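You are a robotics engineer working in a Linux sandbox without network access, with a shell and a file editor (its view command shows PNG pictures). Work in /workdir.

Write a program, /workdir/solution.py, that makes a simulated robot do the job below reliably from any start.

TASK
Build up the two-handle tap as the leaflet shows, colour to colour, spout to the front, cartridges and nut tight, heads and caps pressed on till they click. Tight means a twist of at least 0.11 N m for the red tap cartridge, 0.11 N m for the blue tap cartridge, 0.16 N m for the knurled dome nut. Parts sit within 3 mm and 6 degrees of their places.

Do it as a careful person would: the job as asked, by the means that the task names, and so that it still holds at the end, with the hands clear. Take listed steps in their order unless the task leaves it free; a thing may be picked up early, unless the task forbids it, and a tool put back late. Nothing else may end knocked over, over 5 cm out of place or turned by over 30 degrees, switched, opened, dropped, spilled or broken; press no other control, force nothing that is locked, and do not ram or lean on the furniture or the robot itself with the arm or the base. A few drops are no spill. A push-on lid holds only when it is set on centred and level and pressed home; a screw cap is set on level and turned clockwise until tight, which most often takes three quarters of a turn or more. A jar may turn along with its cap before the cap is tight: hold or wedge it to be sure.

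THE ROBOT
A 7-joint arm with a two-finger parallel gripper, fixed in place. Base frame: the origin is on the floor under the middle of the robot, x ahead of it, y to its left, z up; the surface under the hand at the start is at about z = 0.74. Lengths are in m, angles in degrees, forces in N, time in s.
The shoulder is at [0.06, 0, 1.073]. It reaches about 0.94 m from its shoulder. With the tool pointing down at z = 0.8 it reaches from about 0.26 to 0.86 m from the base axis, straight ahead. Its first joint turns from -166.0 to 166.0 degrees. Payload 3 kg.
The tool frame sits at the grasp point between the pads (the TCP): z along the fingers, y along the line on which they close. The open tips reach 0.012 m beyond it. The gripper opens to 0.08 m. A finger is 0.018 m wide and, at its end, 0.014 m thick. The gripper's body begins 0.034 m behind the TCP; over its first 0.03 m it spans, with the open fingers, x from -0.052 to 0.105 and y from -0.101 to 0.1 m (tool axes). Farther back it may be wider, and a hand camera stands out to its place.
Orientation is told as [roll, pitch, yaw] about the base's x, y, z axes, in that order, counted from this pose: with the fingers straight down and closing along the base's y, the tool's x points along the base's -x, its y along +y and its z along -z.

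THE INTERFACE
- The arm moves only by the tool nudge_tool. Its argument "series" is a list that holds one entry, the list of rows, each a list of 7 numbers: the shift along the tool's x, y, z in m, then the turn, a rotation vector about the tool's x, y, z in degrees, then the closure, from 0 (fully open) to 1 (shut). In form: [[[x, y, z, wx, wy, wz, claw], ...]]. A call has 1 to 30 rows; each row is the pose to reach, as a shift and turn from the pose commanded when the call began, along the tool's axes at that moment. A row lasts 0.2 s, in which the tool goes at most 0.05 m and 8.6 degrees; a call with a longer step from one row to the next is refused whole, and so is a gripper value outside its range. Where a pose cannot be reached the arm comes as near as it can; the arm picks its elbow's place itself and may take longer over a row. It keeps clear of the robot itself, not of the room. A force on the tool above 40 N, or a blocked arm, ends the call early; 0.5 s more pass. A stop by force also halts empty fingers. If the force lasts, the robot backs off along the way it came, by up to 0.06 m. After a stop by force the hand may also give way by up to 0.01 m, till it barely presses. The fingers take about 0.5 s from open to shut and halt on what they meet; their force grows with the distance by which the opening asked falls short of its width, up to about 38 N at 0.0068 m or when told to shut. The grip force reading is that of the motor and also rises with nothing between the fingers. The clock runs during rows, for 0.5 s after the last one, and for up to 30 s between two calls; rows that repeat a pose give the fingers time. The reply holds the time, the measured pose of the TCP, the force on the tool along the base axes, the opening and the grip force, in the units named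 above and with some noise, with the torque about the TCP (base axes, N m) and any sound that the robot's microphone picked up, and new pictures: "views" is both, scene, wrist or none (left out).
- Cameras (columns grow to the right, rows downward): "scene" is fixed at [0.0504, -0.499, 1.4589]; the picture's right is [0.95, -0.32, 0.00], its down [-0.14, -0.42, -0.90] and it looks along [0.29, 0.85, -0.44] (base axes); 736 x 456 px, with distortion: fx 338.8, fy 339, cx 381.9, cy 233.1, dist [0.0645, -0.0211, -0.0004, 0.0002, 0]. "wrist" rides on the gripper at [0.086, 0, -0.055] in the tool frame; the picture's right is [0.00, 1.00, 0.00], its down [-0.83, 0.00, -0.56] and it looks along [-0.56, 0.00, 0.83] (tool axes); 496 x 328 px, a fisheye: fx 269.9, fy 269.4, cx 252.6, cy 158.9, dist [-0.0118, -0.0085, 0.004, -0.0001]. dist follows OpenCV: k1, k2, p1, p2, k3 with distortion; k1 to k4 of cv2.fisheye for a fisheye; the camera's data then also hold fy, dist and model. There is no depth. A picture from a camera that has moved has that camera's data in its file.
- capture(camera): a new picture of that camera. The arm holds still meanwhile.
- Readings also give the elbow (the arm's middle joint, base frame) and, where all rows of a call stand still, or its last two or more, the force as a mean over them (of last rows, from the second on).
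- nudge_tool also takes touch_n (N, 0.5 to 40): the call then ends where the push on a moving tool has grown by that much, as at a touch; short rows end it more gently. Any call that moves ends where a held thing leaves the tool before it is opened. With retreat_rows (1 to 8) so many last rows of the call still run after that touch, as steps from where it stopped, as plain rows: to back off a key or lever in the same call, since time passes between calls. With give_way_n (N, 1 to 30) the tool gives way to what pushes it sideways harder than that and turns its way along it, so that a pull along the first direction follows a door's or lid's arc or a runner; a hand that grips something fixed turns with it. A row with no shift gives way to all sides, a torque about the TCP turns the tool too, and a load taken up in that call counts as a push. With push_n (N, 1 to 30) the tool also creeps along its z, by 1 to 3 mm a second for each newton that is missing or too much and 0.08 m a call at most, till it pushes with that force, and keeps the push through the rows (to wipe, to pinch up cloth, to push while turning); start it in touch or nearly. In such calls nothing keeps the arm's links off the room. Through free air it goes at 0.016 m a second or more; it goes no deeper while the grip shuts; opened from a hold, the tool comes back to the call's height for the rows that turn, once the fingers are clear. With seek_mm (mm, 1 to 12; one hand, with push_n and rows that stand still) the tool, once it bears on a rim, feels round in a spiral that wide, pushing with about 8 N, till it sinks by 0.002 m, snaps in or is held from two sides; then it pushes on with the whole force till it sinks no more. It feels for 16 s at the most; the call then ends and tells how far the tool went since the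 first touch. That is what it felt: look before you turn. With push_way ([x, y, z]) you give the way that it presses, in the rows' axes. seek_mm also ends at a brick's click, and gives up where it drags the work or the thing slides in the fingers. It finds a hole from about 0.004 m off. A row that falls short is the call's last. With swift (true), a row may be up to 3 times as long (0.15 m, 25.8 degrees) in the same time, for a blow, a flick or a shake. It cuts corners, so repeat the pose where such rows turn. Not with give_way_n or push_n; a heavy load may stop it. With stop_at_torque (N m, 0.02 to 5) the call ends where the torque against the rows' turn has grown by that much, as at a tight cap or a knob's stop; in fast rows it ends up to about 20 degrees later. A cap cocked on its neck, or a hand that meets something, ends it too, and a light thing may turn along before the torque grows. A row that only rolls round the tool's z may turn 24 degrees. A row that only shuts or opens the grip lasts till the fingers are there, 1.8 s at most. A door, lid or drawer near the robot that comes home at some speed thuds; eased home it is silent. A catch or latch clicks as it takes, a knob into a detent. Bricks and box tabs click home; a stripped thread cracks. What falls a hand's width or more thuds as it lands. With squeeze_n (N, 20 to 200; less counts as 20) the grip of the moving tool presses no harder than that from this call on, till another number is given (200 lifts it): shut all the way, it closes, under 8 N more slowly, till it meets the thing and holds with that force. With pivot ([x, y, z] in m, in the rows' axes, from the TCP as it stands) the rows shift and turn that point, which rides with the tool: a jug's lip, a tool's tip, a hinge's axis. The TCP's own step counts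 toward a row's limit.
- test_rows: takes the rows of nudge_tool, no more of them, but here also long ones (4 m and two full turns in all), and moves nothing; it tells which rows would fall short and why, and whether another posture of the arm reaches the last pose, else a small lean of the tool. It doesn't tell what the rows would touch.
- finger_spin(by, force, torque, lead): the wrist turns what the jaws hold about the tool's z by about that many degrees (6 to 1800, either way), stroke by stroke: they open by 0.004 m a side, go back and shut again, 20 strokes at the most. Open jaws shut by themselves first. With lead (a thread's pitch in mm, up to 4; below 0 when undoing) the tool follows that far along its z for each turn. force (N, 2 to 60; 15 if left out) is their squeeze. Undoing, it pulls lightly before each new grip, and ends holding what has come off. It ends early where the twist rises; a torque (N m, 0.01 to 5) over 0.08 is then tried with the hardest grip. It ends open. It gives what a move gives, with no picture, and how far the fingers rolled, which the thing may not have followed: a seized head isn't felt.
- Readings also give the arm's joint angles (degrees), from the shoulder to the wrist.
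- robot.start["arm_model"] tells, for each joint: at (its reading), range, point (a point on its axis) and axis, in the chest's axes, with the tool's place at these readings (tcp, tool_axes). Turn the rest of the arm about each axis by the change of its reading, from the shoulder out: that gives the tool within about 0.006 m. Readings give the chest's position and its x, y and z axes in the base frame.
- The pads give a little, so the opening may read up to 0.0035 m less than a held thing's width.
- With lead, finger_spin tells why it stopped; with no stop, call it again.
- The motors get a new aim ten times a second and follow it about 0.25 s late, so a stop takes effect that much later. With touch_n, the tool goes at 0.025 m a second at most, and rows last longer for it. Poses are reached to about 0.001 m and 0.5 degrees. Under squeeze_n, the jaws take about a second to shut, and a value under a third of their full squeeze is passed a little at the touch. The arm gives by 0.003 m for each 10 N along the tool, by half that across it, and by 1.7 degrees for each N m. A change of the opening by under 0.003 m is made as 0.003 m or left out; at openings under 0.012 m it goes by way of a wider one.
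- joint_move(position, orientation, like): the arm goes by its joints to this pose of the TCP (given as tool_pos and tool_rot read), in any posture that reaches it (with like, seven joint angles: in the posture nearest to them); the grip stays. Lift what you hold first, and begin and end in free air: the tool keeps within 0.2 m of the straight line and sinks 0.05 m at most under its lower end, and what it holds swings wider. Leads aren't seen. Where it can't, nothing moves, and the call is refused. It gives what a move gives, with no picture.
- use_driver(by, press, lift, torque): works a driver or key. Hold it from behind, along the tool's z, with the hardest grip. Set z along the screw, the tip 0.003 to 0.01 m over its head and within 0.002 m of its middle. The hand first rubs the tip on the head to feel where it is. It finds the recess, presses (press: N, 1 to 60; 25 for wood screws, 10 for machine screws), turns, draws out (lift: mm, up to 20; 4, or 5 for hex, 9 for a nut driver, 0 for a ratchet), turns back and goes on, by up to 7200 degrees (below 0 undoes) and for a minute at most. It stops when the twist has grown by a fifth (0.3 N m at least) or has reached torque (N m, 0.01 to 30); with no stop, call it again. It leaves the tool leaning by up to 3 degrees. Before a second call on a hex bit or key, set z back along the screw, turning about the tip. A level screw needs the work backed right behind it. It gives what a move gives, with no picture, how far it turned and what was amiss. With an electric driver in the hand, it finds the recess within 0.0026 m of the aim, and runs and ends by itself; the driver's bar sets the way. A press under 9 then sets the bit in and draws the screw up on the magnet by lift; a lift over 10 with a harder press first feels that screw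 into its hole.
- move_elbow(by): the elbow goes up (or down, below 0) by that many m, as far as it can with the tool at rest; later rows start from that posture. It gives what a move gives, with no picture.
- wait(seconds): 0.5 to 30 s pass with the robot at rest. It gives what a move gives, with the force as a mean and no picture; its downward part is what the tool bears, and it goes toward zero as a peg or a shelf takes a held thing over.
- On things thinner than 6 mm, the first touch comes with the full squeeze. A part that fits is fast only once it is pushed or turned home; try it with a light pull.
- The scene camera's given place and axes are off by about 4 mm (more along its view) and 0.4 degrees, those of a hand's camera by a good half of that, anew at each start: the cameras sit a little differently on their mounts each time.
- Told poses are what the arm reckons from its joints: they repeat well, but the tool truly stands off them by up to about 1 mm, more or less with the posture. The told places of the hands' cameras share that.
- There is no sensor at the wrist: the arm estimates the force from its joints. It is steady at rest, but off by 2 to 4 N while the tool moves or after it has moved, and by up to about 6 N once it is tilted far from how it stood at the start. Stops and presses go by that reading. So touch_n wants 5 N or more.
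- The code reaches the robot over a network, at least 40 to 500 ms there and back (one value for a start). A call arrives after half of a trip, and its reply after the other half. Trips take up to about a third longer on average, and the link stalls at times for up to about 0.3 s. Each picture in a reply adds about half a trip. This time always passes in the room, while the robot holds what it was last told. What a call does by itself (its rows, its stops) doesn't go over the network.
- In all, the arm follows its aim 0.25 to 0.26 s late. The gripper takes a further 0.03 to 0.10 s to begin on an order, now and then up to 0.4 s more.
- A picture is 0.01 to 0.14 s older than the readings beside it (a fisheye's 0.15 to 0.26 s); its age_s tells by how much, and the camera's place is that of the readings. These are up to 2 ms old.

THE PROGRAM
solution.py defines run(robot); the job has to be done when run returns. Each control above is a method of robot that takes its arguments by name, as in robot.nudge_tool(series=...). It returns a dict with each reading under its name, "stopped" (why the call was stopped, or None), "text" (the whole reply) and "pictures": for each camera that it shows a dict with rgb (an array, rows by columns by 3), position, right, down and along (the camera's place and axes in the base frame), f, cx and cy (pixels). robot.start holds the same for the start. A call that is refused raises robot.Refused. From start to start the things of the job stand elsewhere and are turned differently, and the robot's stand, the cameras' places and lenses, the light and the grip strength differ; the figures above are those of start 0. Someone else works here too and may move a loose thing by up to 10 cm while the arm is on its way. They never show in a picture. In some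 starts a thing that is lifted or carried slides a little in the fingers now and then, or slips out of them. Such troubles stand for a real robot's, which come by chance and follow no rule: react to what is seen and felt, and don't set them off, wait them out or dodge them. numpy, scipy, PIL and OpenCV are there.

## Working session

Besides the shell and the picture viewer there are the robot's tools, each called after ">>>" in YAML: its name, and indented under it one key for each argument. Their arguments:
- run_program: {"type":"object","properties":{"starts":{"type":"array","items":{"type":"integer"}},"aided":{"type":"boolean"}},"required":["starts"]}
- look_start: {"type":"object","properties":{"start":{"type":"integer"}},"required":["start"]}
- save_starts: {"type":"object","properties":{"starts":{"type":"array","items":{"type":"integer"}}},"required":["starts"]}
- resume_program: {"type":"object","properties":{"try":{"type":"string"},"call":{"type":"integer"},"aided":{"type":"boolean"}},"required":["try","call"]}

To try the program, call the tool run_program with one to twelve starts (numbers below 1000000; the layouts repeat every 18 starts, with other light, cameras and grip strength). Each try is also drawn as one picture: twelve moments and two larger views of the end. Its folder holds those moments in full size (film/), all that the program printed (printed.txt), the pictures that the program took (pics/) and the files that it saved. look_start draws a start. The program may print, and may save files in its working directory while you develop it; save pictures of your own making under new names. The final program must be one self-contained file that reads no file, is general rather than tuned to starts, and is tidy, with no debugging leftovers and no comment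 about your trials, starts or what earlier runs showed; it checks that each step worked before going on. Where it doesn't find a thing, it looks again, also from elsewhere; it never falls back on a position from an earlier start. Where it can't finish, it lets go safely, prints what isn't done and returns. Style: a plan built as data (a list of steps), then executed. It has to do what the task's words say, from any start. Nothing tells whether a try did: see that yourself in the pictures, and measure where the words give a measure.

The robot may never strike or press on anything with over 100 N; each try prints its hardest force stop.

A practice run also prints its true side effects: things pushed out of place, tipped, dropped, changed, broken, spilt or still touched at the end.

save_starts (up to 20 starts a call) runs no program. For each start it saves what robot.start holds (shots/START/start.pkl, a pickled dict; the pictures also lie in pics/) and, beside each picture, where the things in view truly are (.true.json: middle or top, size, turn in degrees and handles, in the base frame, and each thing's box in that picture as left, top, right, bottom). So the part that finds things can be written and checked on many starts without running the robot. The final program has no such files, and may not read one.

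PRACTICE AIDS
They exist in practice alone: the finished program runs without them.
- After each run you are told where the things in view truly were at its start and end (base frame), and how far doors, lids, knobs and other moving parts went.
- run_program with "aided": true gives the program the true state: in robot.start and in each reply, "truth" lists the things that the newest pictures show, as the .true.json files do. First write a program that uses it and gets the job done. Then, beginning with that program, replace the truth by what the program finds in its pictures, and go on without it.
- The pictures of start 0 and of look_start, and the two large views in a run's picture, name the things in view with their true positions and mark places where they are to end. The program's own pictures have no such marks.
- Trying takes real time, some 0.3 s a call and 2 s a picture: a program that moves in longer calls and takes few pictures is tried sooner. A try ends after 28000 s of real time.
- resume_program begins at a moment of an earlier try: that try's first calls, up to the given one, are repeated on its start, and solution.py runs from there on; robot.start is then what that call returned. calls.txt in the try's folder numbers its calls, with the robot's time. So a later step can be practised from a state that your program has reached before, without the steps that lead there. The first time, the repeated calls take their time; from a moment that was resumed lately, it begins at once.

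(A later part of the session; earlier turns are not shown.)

```bash
cd /workdir; cat src/60_scene.py src/65_grips.py
```

```text
# ---------------------------------------------------------------- the room and what the hand may touch

def hand_boxes(width):
    """Boxes round the hand, in the tool frame, each widened by the room that it wants."""
    w = width / MM / 2
    fingers = [((-9.5, w, -6), (9.5, w + 14.5, 12), 0.5), ((-10, w + 5, -14), (10, w + 22, -6), 1.5),
               ((-11, w + 10, -34), (11, w + 27, -14), 2)]
    boxes = fingers + [((a[0], -b[1], a[2]), (b[0], -a[1], b[2]), room) for a, b, room in fingers] + [
        ((-21, -102, -50), (21, 102, -33), 1.5), ((-34, -104, -105), (36, 104, -47), 3),
        ((-52, -22, -72), (-20, 17, -43), 2), ((78, -14, -75), (95, 14, -47), 3),
        ((70, -15, -100), (105, 15, -55), 3), ((30, -20, -110), (80, 20, -72), 3),
        ((-45, -45, -150), (45, 45, -105), 5), ((-58, -58, -280), (58, 58, -150), 8)]
    return np.array([(np.subtract(a, room), np.add(b, room)) for a, b, room in boxes]) * MM


class Hull:
    """Boxes that move together, each given by its lowest and highest corner."""

    def __init__(self, boxes, corners=None):
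        low, high = np.array(boxes, np.float32).transpose(1, 2, 0)[..., None]
        self.middles, self.halves = (low + high) / 2, (high - low) / 2
        self.low, self.high = low.min(1), high.max(1)
        self.corners = corners
        if corners is None:
            self.corners = np.array([corner for box in boxes for corner in itertools.product(*np.transpose(box))])

    def gap(self, pose, points, far):
        """The least distance of the points from the boxes, up to far; below 0 inside."""
        q = np.float32(pose.R.T) @ np.asarray(points, np.float32).T - np.float32(pose.p @ pose.R)[:, None]
        q = q[:, np.all((q > self.low - far) & (q < self.high + far), 0)]
        x, y, z = np.abs(q[:, None] - self.middles) - self.halves
        return float(np.maximum(np.maximum(x, y), z).min(initial=far))


@functools.cache
def hand_hull(width):
    return Hull(hand_boxes(width))


@functools.cache
def load_hull(kind):
    skins = [piece.skin() for piece in kind.shape.pieces]
    return Hull([(skin.min(0), skin.max(0)) for skin in skins], kind.shape.skin[::3])


class Obstacles:
    """Points and walls to keep clear of, over a floor. A wall is (point, normal toward the free side).

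    mishaps are tool poses at which something went wrong.
    """

    FAR, WRIST = 0.02, 0.068

    def __init__(self, points, walls, floor, mishaps):
        self.points, self.floor, self.mishaps = np.asfortranarray(points, np.float32), floor, mishaps
        self.normals = np.array([normal for _, normal in walls]).reshape(-1, 3)
        self.offsets = np.array([point @ normal for point, normal in walls])

    def gap(self, pose, hull, over_floor=0.0):
        """The room round a hull. It has to keep over_floor above the floor."""
        corners = pose.at(hull.corners)
        if corners[:, 2].min() < self.floor + over_floor:
            return -1.0
        walls = (corners @ self.normals.T - self.offsets).min(initial=1)
        return walls if walls < 0 else min(walls, hull.gap(pose, self.points, self.FAR))

    def hand_gap(self, tool, width, over_floor=0.0):
        gap = self.gap(tool, hand_hull(round(width, 4)), over_floor)
        if gap < 0 or tool.axis[2] < -0.95:
            return gap
        wrist = wrist_centre(tool.p, tool.R)
        nearest = np.linalg.norm(self.points - wrist, axis=1).min(initial=wrist[2] - self.floor)
        return min(gap, nearest - self.WRIST)

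    def qualms(self, tool):
        """The cost of doing again what went wrong before."""
        return sum(3 * ramp(np.degrees(np.linalg.norm(rotation_vector(tool.R @ other.R.T))), 50, 15)
                   for other in self.mishaps if np.linalg.norm((tool.p - other.p)[:2]) < 0.015)


class Scene:
    """The tap, the table with its walls, the things on it and the clutter that is no part of the job.

    falls tells, for each kind of thing that may have fallen, where the hand was at that time.
    """

    AREA = (-0.52, -0.36), (0.52, 0.32)

    def __init__(self, tap):
        self.tap, self.sides, self.walls, self.leaflet, self.things, self.mishaps = tap, [], [], [], [], []
        self.clutter, self.falls = np.zeros((0, 3)), {}

    def update(self, views):
        """Maps anew all that isn't on the tap."""
        volume = Volume(views, self.tap, *self.AREA)
        if not self.sides:
            self.corners = volume.table_corners()
            self.sides = [((a + b) / 2, unit(self.corners.mean(0) - (a + b) / 2))
                          for a, b in zip(self.corners, np.roll(self.corners, 1, 0))]
            self.walls = sorted(self.sides, key=lambda side: np.linalg.norm(side[0] - SHOULDER))[1:]
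        behind = volume.footprint(self.tap.at(patch([-0.3, 0.3], [0.04, 0.2], 0)), 0)
        self.leaflet = detect(volume, views, [LEAFLET], behind) or self.leaflet
        free = volume.footprint(self.corners, 0) & ~volume.footprint(self.tap.at(TAP_BODY.skin), 0)
        for leaflet in self.leaflet:
            free &= ~volume.footprint(leaflet.skin, 0.004)
        self.things = [thing for thing in self.things if not thing.loose]
        self.things += detect(volume, views, self.missing(), free, self.things)
        middle = self.corners.mean(0)
        free &= volume.footprint(middle + [0.95, 0.92, 1] * (self.corners - middle), 0)
        for thing in (*self.things, *self.leaflet):
            free &= ~volume.footprint(thing.skin, 0.01 + 0.1 * min(thing.kind.size, 0.15))
        self.clutter = volume.clutter(free)

    def recognise(self, thing, views, reach):
        """The thing's pose, in any attitude within reach of its place, and how well the views agree with it."""
        kind, middle = thing.kind, self.tap.local(thing.middle)[:2]
        volume = Volume(views, self.tap, middle - reach, middle + reach)
        others, around = [other for other in self.things if other is not thing], cKDTree(self.obstacles([thing]).points)

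        def possible(pose):
            skin = self.tap.local(pose.at(kind.shape.skin))
            sunk = np.any([skin[:, 2] < -2 * MM] + [piece.holds(skin + MM * Z) for piece in TAP_BODY.pieces], 0)
            return sunk.mean() < 0.03 and not any(Thing(kind, pose).overlaps(other) for other in others)

        def steady(pose):
            skin = pose.at(kind.shape.skin)
            borne = skin[:, 2] < min(skin[:, 2].min() + 1.5 * MM, self.tap.p[2] + 4 * MM)
            feet = np.float32(skin - pose.at(kind.middle))[borne | (around.query(skin)[0] < 3.5 * MM), :2] / MM
            return len(feet) and cv2.pointPolygonTest(cv2.convexHull(feet), (0, 0), True) > -4

        def doubt(pose):
            return kind.round * (0.045 * (pose.axis[2] < 0.99999) + 0.15 * (not steady(pose)) + (not possible(pose)))

        free = volume.footprint(self.corners, 0)
        for other in (*self.leaflet, *(other for other in others if other.kind in HANDLES)):
            free &= ~volume.footprint(other.skin, 0.002)
        if kind.round:
            places = volume.patches(kind.probes[0][0], free)
            props = stack(self.tap.at(TAP_BODY.skin), *(other.skin for other in others if other.kind not in HANDLES))
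            under = cKDTree(props[:, :2]).query_ball_point(places[:, :2], 0.007)
            places = [[*place[:2], props[near, 2].max(initial=place[2])] for place, near in zip(places, under)]
            guesses = tumbles(kind, places, views, possible)
        else:
            guesses = [other.pose for other in detect(volume, views, [kind], free, others)]
        results = [refine(kind, pose, views, (6, 4, 3, 2, 2, 1.5, 1.5)) for pose in (thing.pose, *guesses)]
        return max(((pose, fits - doubt(pose)) for pose, fits in results), key=lambda result: result[1])

    def suspects(self, kind):
        """Places at which a thing that isn't on the map may lie: where it fell, and the clutter."""
        start = self.falls.get(kind, self.tap.p)
        places = [start] * (kind in self.falls)
        for point in sorted(self.clutter, key=lambda point: np.linalg.norm(point - start)):
            if all(np.linalg.norm((point - place)[:2]) > 0.08 for place in places):
                places.append(point)
        return [np.array([*place[:2], self.tap.p[2]]) for place in places[:10]]

    def missing(self):
        return [kind for kind in KINDS for _ in range(kind.count - sum(thing.kind is kind for thing in self.things))]

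    def loose(self, kind):
        return [thing for thing in self.things if thing.kind is kind and thing.loose]

    def obstacles(self, without=(), also=()):
        things = [thing for thing in (*self.leaflet, *self.things, *also) if thing not in without]
        points = np.concatenate([self.tap.at(TAP_BODY.skin), self.clutter] + [thing.skin for thing in things])
        return Obstacles(points, self.walls, self.tap.p[2], self.mishaps)


# ---------------------------------------------------------------- grips

class Handle:
    """A round stretch of a thing that the pads can pinch. They keep beyond its start, by one of the slides.

    A rough handle holds the thing well enough to move it, but not to fit it.
    """

    def __init__(self, start, end, width, slides=(0,), rough=False, cost=0):
        self.points = line(start, end, 0.5) * MM
        self.axis = unit(np.subtract(end, start))
        self.width, self.slides, self.rough, self.cost = width * MM, np.array(slides) * MM, rough, cost

    def tools(self, pose):
        """Places and axes of the tool round the handle, and the points that the pads should cover."""
        points, axis = pose.at(self.points), pose.R @ self.axis
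        level = unit(np.cross(axis, Z if abs(axis[2]) < 0.999 else pose.p - SHOULDER))
        spin, pitch, slide = combinations(np.radians(range(0, 360, 10)), np.radians(range(-180, 180, 5)), self.slides)
        y = level * np.cos(spin) + np.cross(axis, level) * np.sin(spin)
        z = np.cross(y, axis) * np.sin(pitch) - axis * np.cos(pitch)
        p = points[0] + axis * (slide + 12 * MM * abs(np.cos(pitch)) + 9.5 * MM * abs(np.sin(pitch)))
        return p, np.stack([np.cross(y, z), y, z], -1), points


class Ends:
    """The two ends of a round thing that lies on its side; pinching them gets it out of a tight place."""

    rough, cost = True, 1

    def __init__(self, length, width):
        self.length, self.width = length * MM, width * MM

    def tools(self, pose):
        tip, along = pose.at(self.length * Z), unit(pose.axis * [1, 1, 0]) * (abs(pose.axis[2]) < 0.5)
        way, skew, pitch, aside = combinations([-1, 1], [-0.12, 0, 0.12], np.radians(range(-30, 31, 5)), range(-6, 7, 3))
        along = unit(along + skew * np.cross(along, Z))
        y, across = along * way, np.cross(along, Z)
        z = across * np.sin(pitch) - Z * np.cos(pitch)
        p = tip - along * (self.width / 2 - MM) + across * aside * MM
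        return p, np.stack([np.cross(y, z), y, z], -1), line(tip - 2 * MM * Z, tip + 4 * MM * Z, 0.5 * MM)


def combinations(*ranges):
    return [column.reshape(-1, 1) for column in np.meshgrid(*ranges)]


def waist(low, high, width, **options):
    return Handle((0, 0, low), (0, 0, high), width, **options)


HANDLES = {BASE_RING: [waist(1.5, 6.5, 50)], GLIDE_RING: [waist(1.5, 5, 36)], SHROUD: [waist(11, 19, 41)],
           NUT: [waist(2.5, 14, 36), Ends(24, 25.5)],
           SPOUT: [waist(18, 39, 36), waist(29, 39, 36, cost=3), Handle(*SPOUT_PATH[1:3], 17, range(0, 81, 16), True),
                   Handle(*SPOUT_PATH[2:4], 17, rough=True)]}
for hue in ("red", "blue"):
    HANDLES.update({HEAD[hue]: [waist(7, 25, 44), Ends(28, 29.5)], CAP[hue]: [waist(7.7, 12.8, 22)],
                    CARTRIDGE[hue]: [waist(18, 29.5, 21, slides=(0, 2, 4)), waist(31, 40, 14.2, slides=(0, 2), rough=True),
                                     waist(12, 1, 18.6, rough=True), Ends(53.5, 55.5)]})
BALANCE = {SPOUT: np.array([72, 0, 38]) * MM}
TABLE_ROOM = 0.7 * MM

Grip = namedtuple("Grip", "cost tool handle opening")
Goal = namedtuple("Goal", "cost pose")
Swing = namedtuple("Swing", "grip pivot arc pivots sweep")


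def grips(thing, handles, spare, floor):
    """The ways to hold a thing where it lies, with the jaws wider than it by spare; the cheapest first."""
    found = []
    for handle in handles:
        p, R, points = handle.tools(thing.pose)
        p, R, back = np.repeat(p, 2, 0), np.repeat(R, 2, 0), np.tile([0, 3 * MM], len(p))
        y, opening = R[..., 1], handle.width + spare
        lowest = p[:, 2] + (R[:, 2] @ hand_hull(opening).corners.T).min(1)
        up = unit(Z - y * y[:, 2:])
        p = p + up * (back + np.maximum(TABLE_ROOM + floor - lowest, 0) / (up[:, 2] + 1e-6))[:, None]
        cost = strain(p, R) + 2 * abs(y[:, 2]) + 0.2 * back / MM
        p, R, cost = (a[cost < np.inf] for a in (p, R, cost))
        on_pad = (points - p[:, None]) @ R / MM
        depth = np.minimum(9.5 - abs(on_pad[..., 0]), 8.75 - abs(on_pad[..., 2] - 3.25))
        bite = 0.5 * ramp(depth, 0, 3).sum(1)
        lever = np.linalg.norm((p - thing.pose.at(BALANCE.get(thing.kind, thing.kind.middle)))[:, :2], axis=1)
        cost = cost + handle.cost + 3 / (bite + 0.1) + handle.rough * (1 + lever / 0.025)
        found += [Grip(cost[k], Pose(p[k], R[k]), handle, opening) for k in np.flatnonzero(bite > 0.8)]
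    return sorted(found, key=lambda grip: grip.cost)


def off(tool, by=0.025):
    """The pose from which the open fingers slide straight onto their place."""
    return tool.shifted(by * unit(Z - tool.R[:, 1] * tool.R[2, 1]))


def access(tool, opening, obstacles, own):
    """The cost of coming down to a tool pose round a thing with the skin own; infinite if it is barred."""
    least = Obstacles.FAR
    for pose in (tool, off(tool, 0.012), *(off(tool).raised(z) for z in (0, 0.025, 0.05, 0.09))):
        least = min(least, obstacles.hand_gap(pose, opening))
        if least < 0 or hand_hull(opening).gap(pose, own, 0.0) < 0 or not reachable(pose):
            return np.inf
    return 2 * ramp(least, 6 * MM, 0) + 0.5 * ramp(least, 15 * MM, 0) + obstacles.qualms(tool)


def transfers(thing, goals, obstacles, rough=False):
    """Pairs of a grip and a goal with which the hand can move the thing there, the cheapest first."""
    handles = [handle for handle in HANDLES[thing.kind] if rough or not handle.rough]
    options = [grip._replace(cost=grip.cost + extra) for spare, extra in ((10 * MM, 0), (5 * MM, 1))
               for grip in grips(thing, handles, spare, obstacles.floor)]
    if not goals or not options:
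        return
    goal_costs = np.array([goal.cost for goal in goals])
    goal_p, goal_R = np.array([goal.pose.p for goal in goals]), np.array([goal.pose.R for goal in goals])
    skin, tie, known = thing.skin, itertools.count(), {}
    queue = [(grip.cost, next(tie), grip, None, None) for grip in options]
    heapq.heapify(queue)
    while queue:
        cost, _, grip, choices, goal = heapq.heappop(queue)
        held = thing.pose.inverse() @ grip.tool
        if goal:
            yield cost, grip, goal
        elif choices is None:
            p, R = goal_p + goal_R @ held.p, goal_R @ held.R
            costs = goal_costs + strain(p, R)
            costs[p[:, 2] + (R[:, 2] @ hand_hull(grip.opening).corners.T).min(1) < obstacles.floor] = np.inf
            if costs.min() < np.inf:
                closed = hand_hull(grip.handle.width + 2 * MM).gap(grip.tool, skin, 0.0) >= 0
                costs += cost + (access(grip.tool, grip.opening, obstacles, skin) if closed else np.inf)
                choices = [(costs[k], goals[k]) for k in np.argsort(costs)[:60] if costs[k] < np.inf]
        else:
            (_, goal), *choices = choices
            tool = goal.pose @ held
            key = grip.handle, *np.rint([*tool.p * 2000, *tool.R.ravel() * 50])
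            if key not in known:
                known[key] = access(tool, grip.handle.width + 6 * MM, obstacles, goal.pose.at(thing.kind.shape.skin))
            cost += known[key]
            if cost < np.inf:
                heapq.heappush(queue, (cost, next(tie), grip, None, goal))
        if choices:
            heapq.heappush(queue, (choices[0][0], next(tie), grip, choices, None))


def spots(scene, thing, attitude, obstacles, count=3, apart=0.07):
    """Goals on free and handy parts of the table for a thing with these axes, turned any way."""
    kind, ground = thing.kind, cKDTree(obstacles.points[::3, :2])
    places = scene.tap.at(patch(np.arange(-0.36, 0.37, 0.02), np.arange(-0.3, 0.05, 0.02), 0))
    handy = (abs(np.linalg.norm((places - SHOULDER)[:, :2], axis=1) - 0.58) / 0.15
             + np.linalg.norm(places - thing.middle, axis=1))
    stands, goals = kind.round and abs(attitude[2, 2]) > 0.99, []
    for yaw in range(0, 360, 10 if stands else 30):
        R = turn(Z, yaw) @ attitude
        skin = (kind.shape.skin - kind.middle) @ R.T
        if not goals or not stands:
            outline = places[:, None] + skin[cv2.convexHull(np.float32(skin[:, :2]), returnPoints=False)[::2, 0]]
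            outline = np.concatenate([outline, (outline + np.roll(outline, 1, 1)) / 2, places[:, None]], 1)
            room = ground.query(outline[..., :2], distance_upper_bound=0.08)[0].min(1)
            inside = np.min([(outline - point) @ normal for point, normal in scene.sides], (0, 2))
            costs = handy + 4 * ramp(np.minimum(room, inside + 0.02), 0.06, 0.015)
            best = []
            for k in np.argsort(costs):
                if min(room[k], inside[k]) > 0.015 and np.all(np.linalg.norm(places[best] - places[k], axis=1) > apart):
                    best.append(k)
        goals += [Goal(costs[k], Pose(places[k] - R @ kind.middle - Z * skin[:, 2].min(), R)) for k in best[:count]]
    return goals


def ease(thing, goals, obstacles):
    """The cost of the best way to fit a thing at one of the goals."""
    return next(transfers(thing, goals, obstacles), [np.inf])[0]


def tipped(tool, pivot, degrees):
    """The tool pose turned about the line on which the fingers close, through a point in the tool's frame."""
    return tool.turned(turn(tool.R[:, 1], degrees), tool.at(pivot))


def over_table(tool, floor, opening=0.04):
    return tool.raised(max(0, floor + TABLE_ROOM - tool.at(hand_hull(opening).corners)[:, 2].min()))


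def swings(thing, obstacles):
    """Ways to turn a toppled round thing toward upright where it lies, the cheapest first.

    The pads take it with their corners, so that it can be made to pivot between them.
    """
    kind, handle, tilt, floor = thing.kind, HANDLES[thing.kind][0], angle_between(thing.pose.axis, Z), obstacles.floor
    inverted, pivots = tilt > 135, tilt > 115 and kind not in CAP.values()
    point = thing.pose.at(Z * (3 * MM if pivots else handle.points[0 if inverted else -5, 2]))
    if np.linalg.norm((obstacles.points - point)[:, :2], axis=1).min() < kind.size + 8 * MM:
        return
    options, opening = [], handle.width + 10 * MM
    for first, end in ((-36, 50), (-30, 50), (-22, 50), (50, -36), (44, -36), (36, -36)):
        arc, pivot = np.clip(end - first, -tilt, tilt), np.array([-5 * np.sign(first), 0, 8.5]) * MM
        if abs(arc) < (80 if inverted else min(tilt - 22, 80)):
            continue
        for yaw in range(0, 360, 10) if inverted else [heading(-arc * thing.pose.axis)]:
            tool = Pose(point - hand(yaw, first) @ pivot, hand(yaw, first))
            low = tool.raised(floor + kind.shape.pieces[0].radius - point[2] - 3 * MM * pivots)
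            sweep = [tipped(low, pivot, arc * t) for t in (1, 0.8, 0.6, 0.4, 0.15)]
            sweep = sweep if pivots else [over_table(pose, floor) for pose in sweep]
            cost = sum(strain(pose.p, pose.R) for pose in (tool, sweep[0])) - abs(arc) / 10
            if over_table(tool, floor).p[2] < tool.p[2] + 1.2 * MM and cost < np.inf:
                options.append(Swing(Grip(cost, over_table(tool, floor), handle, opening), pivot, arc, pivots, sweep))
    for option in sorted(options, key=lambda option: option.grip.cost):
        if (all(obstacles.hand_gap(pose, opening) > 0 for pose in option.sweep)
                and access(option.grip.tool, opening, obstacles, thing.skin) < 4):
            yield option


def fingertips(thing, way, obstacles):
    """Tool poses from which the shut fingers can move a thing that way, with their costs; the cheapest first.

    They press on top of an upright thing, on a ring's leading rim, and stand behind any other thing.
    """
    skin, corners, options = thing.skin, hand_hull(0.0).corners, []
    if thing.level:
        rim = thing.kind.shape.pieces[0].radius - 5 * MM if thing.kind in (BASE_RING, GLIDE_RING) else 0
        points, own = [[*(thing.middle + rim * way)[:2], skin[:, 2].max() - 4 * MM]], skin[:0]
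    else:
        rear = np.array([*skin[np.argmin(skin @ way), :2], obstacles.floor + 1.5 * MM])
        points, own = [rear + aside * MM * np.cross(Z, way) for aside in (0, 3, -3, 6, -6, 9, -9)], skin
    for yaw, pitch, roll in itertools.product(range(0, 360, 15 if thing.level else 90), (0, 10, -10, -20, -30, -42, -55),
                                              (0, 18, -18, 30, -30, 40, -40) if thing.level else [0]):
        R = hand(heading(way) + yaw, pitch, roll)
        tips = corners[corners[:, 2] > -7 * MM] @ R.T
        toe = tips[tips[:, 2] < tips[:, 2].min() + MM].mean(0)
        toe += way * (not thing.level) * (np.max((tips - toe) @ way) + 3 * MM)
        options += [(strain(point - toe, R) + abs(roll) / 20 + k / 3, Pose(point - toe, R)) for k, point in enumerate(points)]
    for cost, tool in sorted(options, key=lambda option: option[0]):
        cost += access(tool, 0.0, obstacles, own) if cost < np.inf else 0
        if cost < np.inf:
            yield cost, tool


def shoves(thing, obstacles):
    """Ways to slide a thing over the table with the shut fingers: (cost, first tool pose, shift)."""
    skin, near = thing.skin[::2], cKDTree(obstacles.points)
    tight = min(near.query(skin)[0].min(), 3 * MM) - MM
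    for bearing in range(0, 360, 15 if thing.level else 5):
        way = turn(Z, bearing) @ X
        starts = functools.cache(lambda: list(itertools.islice(fingertips(thing, way, obstacles), 25)))
        for length in (0.025, 0.045, 0.07, 0.1):
            path = np.linspace(0, length, 8)[:, None] * way
            swept = skin + path[:, None]
            if near.query(swept)[0].min() < tight or np.min(swept[-1] @ obstacles.normals.T - obstacles.offsets) < 0:
                break
            for cost, tool in starts():
                if all(obstacles.hand_gap(tool.shifted(shift), 0.0) >= 0 for shift in path) and reachable(tool.shifted(path[-1])):
                    yield cost + length / 0.02 + 3 * (1 - abs(thing.pose.axis @ way)), tool, way * length
                    break
```

```bash
cd /workdir; cat src/55_find.py; cat dev/hook.py dev/rec.py; ls runs | tail -30
```

```text
# ---------------------------------------------------------------- finding the loose things

class Volume:
    """The colours that several views give to the cells of a box over the table.

    'solid' is low where any view sees the table through the cell.
    """

    CELL = np.array([2, 2, 4]) * MM
    COLOURS = ("table", "grey", "wood", "brass", "red", "blue", "dark")

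    def __init__(self, views, frame, low, high, height=0.1):
        self.frame, self.low = frame, np.array([*low, 0])
        rough = np.ceil((np.subtract(high, low)) / (4 * self.CELL[:2])).astype(int)
        ticks = [self.low[i] + (np.arange(rough[i]) * 4 + 1.5) * self.CELL[i] for i in (0, 1)]
        ground = np.stack([*np.meshgrid(*ticks, indexing="ij"), np.zeros(rough)], -1)
        size = (4 * rough[::-1]).tolist()
        stacks = [np.dstack([view.layer(c) for c in self.COLOURS] + [np.ones(view.rgb.shape[:2], np.float32)])
                  * view.layer("free")[..., None] for view in views]
        levels = []
        for z in np.arange(0, height + MM, self.CELL[2]):
            points, total, through = frame.at(ground + z * Z), 0, 0
            for view, colours in zip(views, stacks):
                sight = view.pose.p - points
                worth = ramp(unit(sight)[..., 2], 0.35, 0.6) * ramp(np.linalg.norm(sight, axis=-1), 0.6, 0.35)
                px = cv2.resize(view.project(points).astype(np.float32), size)
                seen = cv2.remap(colours, px, None, cv2.INTER_LINEAR)
                through = np.maximum(through, seen[..., 0])
                total = total + seen * cv2.resize(worth.astype(np.float32), size)[..., None]
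            mean = total[..., :-1] / (total[..., -1:] + 0.05)
            solid = (1 - through) * (total[..., -1] > 0.3)
            levels.append((np.dstack([mean, solid]) * 255).astype(np.uint8))
        self.cells = dict(zip(self.COLOURS + ("solid",), np.stack(levels, 2).transpose(3, 0, 1, 2).copy()))
        self.shape = self.cells["solid"].shape

    def index(self, points):
        """Cell numbers of points given in the volume's frame."""
        index = np.rint((points - self.low) / self.CELL).astype(np.int32)
        return tuple(np.clip(index[..., i], 0, self.shape[i] - 1) for i in range(3))

    def footprint(self, points, margin):
        """The cells of the ground plan under the given points, widened by margin."""
        plan = np.zeros(self.shape[:2], np.uint8)
        cells = np.rint((self.frame.local(points) - self.low) / self.CELL).astype(np.int32)
        cv2.fillConvexPoly(plan, cv2.convexHull(cells[:, 1::-1].copy()), 1)
        return cv2.distanceTransform(1 - plan, cv2.DIST_L2, 3) * self.CELL[0] <= margin

    def table_corners(self):
        """The corners of the part of the table that the volume covers."""
        plan = cv2.morphologyEx((self.cells["table"][..., 0] > 128).astype(np.uint8), cv2.MORPH_OPEN, np.ones((5, 5)))
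        _, labels, stats, _ = cv2.connectedComponentsWithStats(plan)
        large = 1 + np.flatnonzero(stats[1:, cv2.CC_STAT_AREA] > 0.1 * stats[1:, cv2.CC_STAT_AREA].max())
        corners = cv2.boxPoints(cv2.minAreaRect(np.argwhere(np.isin(labels, large)).astype(np.float32)))
        return self.frame.at(self.low + np.pad(corners, ((0, 0), (0, 1))) * self.CELL)

    def clutter(self, allowed):
        """Points on upright blocks that enclose whatever else stands where allowed[u, v] is true."""
        solid = (self.cells["solid"] > 128) & allowed[..., None]
        plan = cv2.morphologyEx(solid[..., 1:6].any(2).astype(np.uint8), cv2.MORPH_OPEN, np.ones((3, 3)))
        count, labels, stats, _ = cv2.connectedComponentsWithStats(cv2.morphologyEx(plan, cv2.MORPH_CLOSE, np.ones((5, 5))))
        points = [np.zeros((0, 3))]
        for k in range(1, count):
            if stats[k, cv2.CC_STAT_AREA] > 40:
                top = np.flatnonzero(solid[labels == k].sum(0) > 8).max(initial=1) * self.CELL[2]
                outline = max(cv2.findContours((labels == k).astype(np.uint8), cv2.RETR_EXTERNAL, cv2.CHAIN_APPROX_NONE)[0], key=len)
                rim, lid = outline[::3, 0, ::-1], np.argwhere(labels[::4, ::4] == k) * 4
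                points += [np.pad(cells * self.CELL[:2], ((0, 0), (0, 1)), constant_values=z)
                           for cells, z in [(lid, top)] + [(rim, z) for z in np.arange(top, 0, -0.01)]]
        return self.frame.at(self.low + np.concatenate(points))

    def patches(self, colour, allowed):
        """Places on the table, 20 mm apart, near which the colour shows where allowed[u, v] is true."""
        plan = (self.cells[colour][..., :14] > 140).any(2) & allowed
        squares, counts = np.unique(np.argwhere(plan) // 10, axis=0, return_counts=True)
        return self.frame.at(self.low + np.pad(squares[counts > 15] * 10 + 4.5, ((0, 0), (0, 1))) * self.CELL)

    def merit(self, kind, p, R):
        """How well the colours suit things at the places p with the axes R, in the volume's frame."""
        return sum(weight * self.cells[colour][self.index(p[..., None, :] + points @ np.swapaxes(R, -1, -2))].mean(-1)
                   for colour, weight, points in kind.probes) / 255

    def search(self, kind, allowed, wanted):
        """The likeliest poses of a kind of thing, where allowed[u, v] is true, with their merits."""
        colour, _, (anchor, *_) = kind.probes[0]
        cells = self.cells[colour][::2, ::2] * allowed[::2, ::2, None]
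        strong = cells > 140
        if len(kind.rests) > 100:
            strong &= cells > cv2.blur(self.cells[colour][::2, ::2], (11, 11)) + 50.0
        seeds = self.low + np.argwhere(strong) * [2, 2, 1] * self.CELL
        places, axes, merits = [], [], []
        for R, low, high in kind.rests:
            p = seeds - R @ anchor
            p = p[(p[:, 2] > low - 2.1 * MM) & (p[:, 2] < high + 2.1 * MM)]
            p[:, 2] = np.clip(p[:, 2], low, high)
            merit = self.merit(kind, p, R)
            best = np.argsort(-merit)[:2000 // len(kind.rests) + 10]
            places += list(p[best])
            axes += [R] * len(best)
            merits += list(merit[best])
        if not places:
            return []
        merits = np.array(merits)
        ends = np.array(places)[:, None] + kind.ends @ np.swapaxes(axes, 1, 2)
        found = []
        while len(found) < wanted and merits.max() > 0.4:
            k = merits.argmax()
            found.append(self.climb(kind, Pose(places[k], axes[k])))
            merits[np.linalg.norm(ends - ends[k], axis=-1).max(1) < 0.01 + 0.15 * kind.size] = 0
        return found

    def climb(self, kind, pose):
        dice = np.random.default_rng(0)
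        for size in np.array([4, 4, 3, 3, 2, 2, 1.5, 1]) * MM:
            change = dice.normal(size=(250, 6)) * kind.freedom * size
            R = Rotation.from_rotvec(change[:, 3:] / kind.size * [2, 2, 1]).as_matrix() @ pose.R
            p = pose.at(kind.middle) + change[:, :3] - R @ kind.middle
            merit = self.merit(kind, p, R)
            best = np.argsort(-merit)[:8]
            mean = Rotation.from_matrix(R[best]).mean().as_matrix()
            pose = Pose((p + R @ kind.middle)[best].mean(0) - mean @ kind.middle, mean)
        return float(self.merit(kind, pose.p, pose.R)), self.frame @ pose


def best_views(kind, pose, views, count=4):
    """The views that show a thing largest and with the least of it hidden."""
    points = pose.at(kind.shape.skin[::max(1, len(kind.shape.skin) // 60)])
    worths = []
    for view in views:
        sight = view.pose.p - pose.at(kind.middle)
        share = np.mean(view.read("free", points) > 0.99)
        worths.append((share > 0.3) * share ** 2 * ramp(unit(sight)[2], 0.3, 0.7) / np.linalg.norm(sight))
    return [views[k] for k in np.argsort(worths)[::-1][:count] if worths[k] > 0.4 * max(worths)]


def refine(kind, pose, views, reaches=(4, 3, 2, 1.5, 1.5)):
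    """The pose near the given one in which the thing's edges lie on the pictures', and their agreement."""
    changes = kind.changes(pose)

    def place(x, view=None):
        change = x @ changes
        return pose.turned(twist(change[3:]), pose.at(kind.middle)).shifted(change[:3])

    if not views:
        return pose, 0.0
    pose = place(fit(kind.shape, views, place, np.ones(len(changes)), reaches))
    scores, shares = np.array([agreement(kind.shape, pose, view) for view in views]).T
    return pose, float(scores @ shares / (shares.sum() + 0.05))


class Thing:
    """One thing in the room. It is loose until it is on the tap; views are close ones of it where it lies."""

    def __init__(self, kind, pose):
        self.kind, self.pose, self.loose, self.views = kind, pose, True, []

    @property
    def middle(self):
        return self.pose.at(self.kind.middle)

    @property
    def skin(self):
        return self.pose.at(self.kind.shape.skin)

    @property
    def level(self):
        """Whether it is a round thing that stands on its foot or on its top."""
        return self.kind.round and abs(self.pose.axis[2]) > 0.99

    def overlaps(self, other):
        a, b = sorted((self, other), key=lambda thing: thing.kind.size)
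        if {a.kind, b.kind} == {SPOUT, REST} or b.kind is BLOCK and a.kind in CARTRIDGE.values():
            return False
        apart = cKDTree(b.skin).query(a.skin[::3])[0]
        return np.mean(apart < 4 * MM) > 0.3 or b.kind.round and np.linalg.norm(a.middle - b.middle) < 0.6 * b.kind.size


def detect(volume, views, wanted, allowed, known=()):
    """Things of the wanted kinds (a kind is listed as often as it is wanted), the clearest first."""
    tries = []
    for kind in dict.fromkeys(wanted):
        for merit, pose in volume.search(kind, allowed, wanted.count(kind) + 4):
            pose, fits = refine(kind, pose, best_views(kind, pose, views))
            if merit > 1.0 and merit + fits > 1.55:
                tries.append((min(merit, 1.5) + fits, Thing(kind, pose)))
    wanted, found = list(wanted), []
    for _, thing in sorted(tries, key=lambda t: -t[0]):
        if thing.kind in wanted and not any(thing.overlaps(other) for other in (*known, *found)):
            wanted.remove(thing.kind)
            found.append(thing)
    return found


def slide(kind, pose, views):
    """The pose, shifted level by up to 12 mm, in which the thing's edges show best, and how well."""
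    shifts, merits = patch(*[np.arange(-12, 12.1, 1.5)] * 2, 0) * MM, 0
    for view in views:
        points, tangents = kind.shape.edges(view, pose)
        few = slice(None, None, 1 + len(points) // 50)
        points, tangents, maps = pose.at(points[few]), tangents[few] @ pose.R.T, view.layer("edges")
        px, middle = view.project(points), pose.at(kind.middle)
        along = view.project(points + 1e-4 * tangents) - px
        normal = np.rint(np.arctan2(along[:, 1], along[:, 0]) * 8 / np.pi + 4).astype(int) % 8
        px = np.rint(px + (view.project(middle + shifts) - view.project(middle))[:, None]).astype(int)
        px = np.clip(px, 0, np.array(maps.shape[:0:-1]) - 1)
        merits = merits + maps[normal, px[..., 1], px[..., 0]].mean(1)
    return merits.max(), pose.shifted(shifts[merits.argmax()])


def tumbles(kind, places, views, possible):
    """Likely poses, among the possible ones, of a round thing that lies in any way near one of the places."""
    poses = []
    for tilt in kind.tilts:
        tries = []
        for place, yaw in itertools.product(places, range(0, 360, 20 if tilt % 180 else 360)):
            R = turn(Z, yaw) @ turn(X, tilt)
            origin = place - (R @ kind.middle) * [1, 1, 0] - Z * (kind.shape.skin @ R[2]).min()
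            tries.append(slide(kind, Pose(origin, R), views))
        poses += itertools.islice(filter(possible, (pose for _, pose in sorted(tries, key=lambda t: -t[0]))), 3)
    return poses
DUMP=[]; DEBUG=[]
TNAME={'shroud':'valve shroud','dome nut':'knurled dome nut','spout':'swivel spout','leaflet':'tap leaflet'}
for h in ('red','blue'): TNAME.update({f'{h} head':f'{h} tap head',f'{h} cap':f'{h} index cap',f'{h} cartridge':f'{h} tap cartridge'})
np.set_printoptions(precision=2,suppress=True,linewidth=200)
import time as _time,pickle as _pickle
_T0=_time.time()
def _pk(p): return (p.p,p.R)
def _state(w):
    sc=w.scene
    return dict(falls={k.name:p for k,p in sc.falls.items()},tap=_pk(sc.tap),mount=_pk(w.arm.camera.mount),tint=w.arm.camera.table_tint,corners=getattr(sc,'corners',None),sides=sc.sides,walls=sc.walls,clutter=sc.clutter,
        things=[(t.kind.name,t.pose.p,t.pose.R,t.loose) for t in sc.leaflet+sc.things],load=(sc.leaflet+sc.things).index(w.load) if w.load else None,hold=_pk(w.hold) if w.hold else None,opening=w.arm.opening,fitted={PLAN.index(s):(sc.leaflet+sc.things).index(t) for s,t in getattr(w,'fitted',{}).items()})
def _short(a):
    if isinstance(a,Thing): return a.kind.name
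    if isinstance(a,Step): return f'{getattr(a.kind,"name","")}@{a.u}'
    if isinstance(a,Grip): return f'grip(c{a.cost:.1f} w{a.handle.width*1e3:.0f} lean{angle_between(a.tool.axis,-Z):.0f} roll{np.degrees(np.arcsin(a.tool.R[2,1])):.0f})'
    return ''
def _wrap(cls,name):
    f=getattr(cls,name,None)
    if f is None: return
    def g(self,*a,**k):
        r=self.arm.robot
        r.note(f'>> {name}',*map(_short,a),f'[{_time.time()-_T0:.0f}s]')
        if self.scene: DUMP.append((name,r._n,len(r._pics),[_short(x) for x in a],_state(self)))
        out=f(self,*a,**k)
        if self.scene: DUMP.append(('/'+name,r._n,len(r._pics),[_short(x) for x in a],_state(self)))
        return out
    setattr(cls,name,g)
for _n in 'find_tap retreat survey inspect search turn_over take let_go put_down insert lay screw_on click_on screw stage shove clear_front free_hand square_spout press_top unwind'.split(): _wrap(Builder,_n)
_refine=refine
def refine(kind,pose,views,*a,**k):
    p,f=_refine(kind,pose,views,*a,**k)
    if k or a: print(f'  refine {kind.name} n{len(views)} fit {f:.2f} d{(p.at(kind.middle)-pose.at(kind.middle))*1e3} turn {np.degrees(np.linalg.norm(rotation_vector(p.R@pose.R.T))):.1f}',file=_NOTE[0]._f,flush=True)
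    return p,f
_NOTE=[None,None]; _init=Worker.__init__
def _newinit(self,robot):
    _NOTE[:]=robot,self; _init(self,robot)
Worker.__init__=_newinit
def _truth(w,*names):
    tr=w.arm.robot._last.get('truth') or []
    tr=tr["things"] if isinstance(tr,dict) else tr
    for t in tr:
        if any(n in t["name"] for n in names): print("  TRUE",t["name"],w.scene.tap.local(np.array(t["centre"]))*1e3,"foot",round((t["foot_top_z"][0]-0.74)*1e3,1),"yaw",t["yaw"],"tilt",t["tilt"])
def _after(cls,name,show):
    f=getattr(cls,name)
    def g(self,*a,**k):
        out=f(self,*a,**k); show(self,a,out); return out
    setattr(cls,name,g)
_after(Builder,'press_top',lambda w,a,o: _NOTE[0].note('  proud',a[0].kind.name,round(o*1e3,1),'snaps',w.arm.snaps))
def _seen(s,a,o):
    tr=_NOTE[0]._last.get('truth') or []; tr=tr['things'] if isinstance(tr,dict) else tr; k=a[0].kind; m=o[0].at(k.middle)
    t=min((t for t in tr if t['name']==TNAME.get(k.name,k.name)),key=lambda t:np.linalg.norm(t['centre']-m),default=None)
    tilt=round(angle_between(o[0].axis,Z)); bad=t and (abs(t['tilt']-tilt)>12 or np.linalg.norm(t['centre']-m)>0.006) and o[1]>0.3 and k is not SPOUT and not (k is GLIDE_RING and t['tilt']>170)
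    line=f"  inspect {k.name} n{len(a[1])} {o[1]:.2f} tilt {tilt} at {(s.tap.local(m)*1e3).round()}"+(f" true {t['tilt']} off {np.linalg.norm(t['centre']-m)*1e3:.0f}" if t else '')+' WRONG'*bool(bad)
    print(line) if bad else _NOTE[0].note(line)
_after(Scene,'recognise',_seen)


class Recorder:
    SKIP=('time','tool_pos','tool_rot','wrist_force','wrist_torque','gripper_width','gripper_force','joint angles','elbow','chest position','chest axes',"joints allow a turn about the tool's z of",'truth')
    def __init__(self,robot):
        self._r=robot; self.start=robot.start; self.Refused=robot.Refused; self._n=0; self._f=open('trace.txt','w'); self._pics=[]; self._held=None; self._last=robot.start
    def note(self,*a):
        print('#',*a,file=self._f,flush=True)
    def __getattr__(self,name):
        def call(**kw):
            try: r=getattr(self._r,name)(**kw)
            except Exception as e:
                print(name,'REFUSED',e,file=self._f,flush=True); raise
            self._n+=1
            a={k:(f'{len(v[0])}rows claw{v[0][-1][6]:.2f}' if k=='series' else v) for k,v in kw.items()}
            extra=' | '.join(l for l in r.get('text','').split('\n') if l.split(':')[0] not in self.SKIP)[:400]; extra=__import__('re').sub(r'stops so far[^|]*\|? ?','',extra)
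            s=''
            if 'tool_pos' in r:
                self._last=r
                s=f"t{r['time']} p{r['tool_pos']} r{r['tool_rot']} F{r['wrist_force']} Tz{r['wrist_torque'][2]} w{r['gripper_width']} j{[round(j) for j in r['joint angles']]}"
            if r.get('pictures'):
                self._pics.append((self._n,{**{k:v for k,v in self._last.items() if k!='pictures'},**r})); extra=f'pic {len(self._pics)-1}'
            print(self._n,name,*(f'{k}={v}' for k,v in a.items()),s,extra,file=self._f,flush=True)
            self.watch(r)
            return r
        return call
    def watch(self,r):
        w=_NOTE[1]
        if not (w and getattr(w,'load',None) and r.get('truth') and 'tool_pos' in r): self._held=None; return
        roll,pitch,yaw=r['tool_rot']; tool=Pose(r['tool_pos'],hand(yaw,pitch,roll)); name=TNAME.get(w.load.kind.name,w.load.kind.name)
        tr=r['truth']; tr=tr['things'] if isinstance(tr,dict) else tr
        c=[t for t in tr if t['name']==name]
        if not c: return
        want=(tool@w.hold).at(w.load.kind.middle); t=min(c,key=lambda t:np.linalg.norm(t['centre']-want))
        d=tool.R.T@(t['centre']-want)*1e3; tilt=t['tilt']-angle_between((tool@w.hold).axis,Z)
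        if self._held is None: self.note('HELD',name,d,round(tilt))
        elif np.linalg.norm(d-self._held[0])>2 or abs(tilt-self._held[1])>2.5: print('  SLID',name,'call',self._n,d,round(tilt),'w',r['gripper_width'])
        else: return
        self._held=(d,tilt)
_run=run
def run(robot):
    import pickle,builtins
    rec=Recorder(robot); global print
    def print(*a,**k):
        if 'file' not in k: builtins.print('#',*a,file=rec._f,flush=True)
        builtins.print(*a,**k)
    try: _run(rec)
    finally: pickle.dump(dict(start=robot.start,pics=rec._pics,dump=globals().get('DUMP')),open('rec.pkl','wb'))
037_start0
038_start0
039_start0
039_start1
039_start16
039_start8
040_start8
041_start8
042_start0
042_start1
042_start6
042_start8
043_start6
044_start6
045_start0
045_start4
045_start7
045_start8
046_start7
047_start27
047_start28
048_start27
049_start12
049_start13
049_start14
049_start15
049_start17
049_start2
049_start3
049_start5
```

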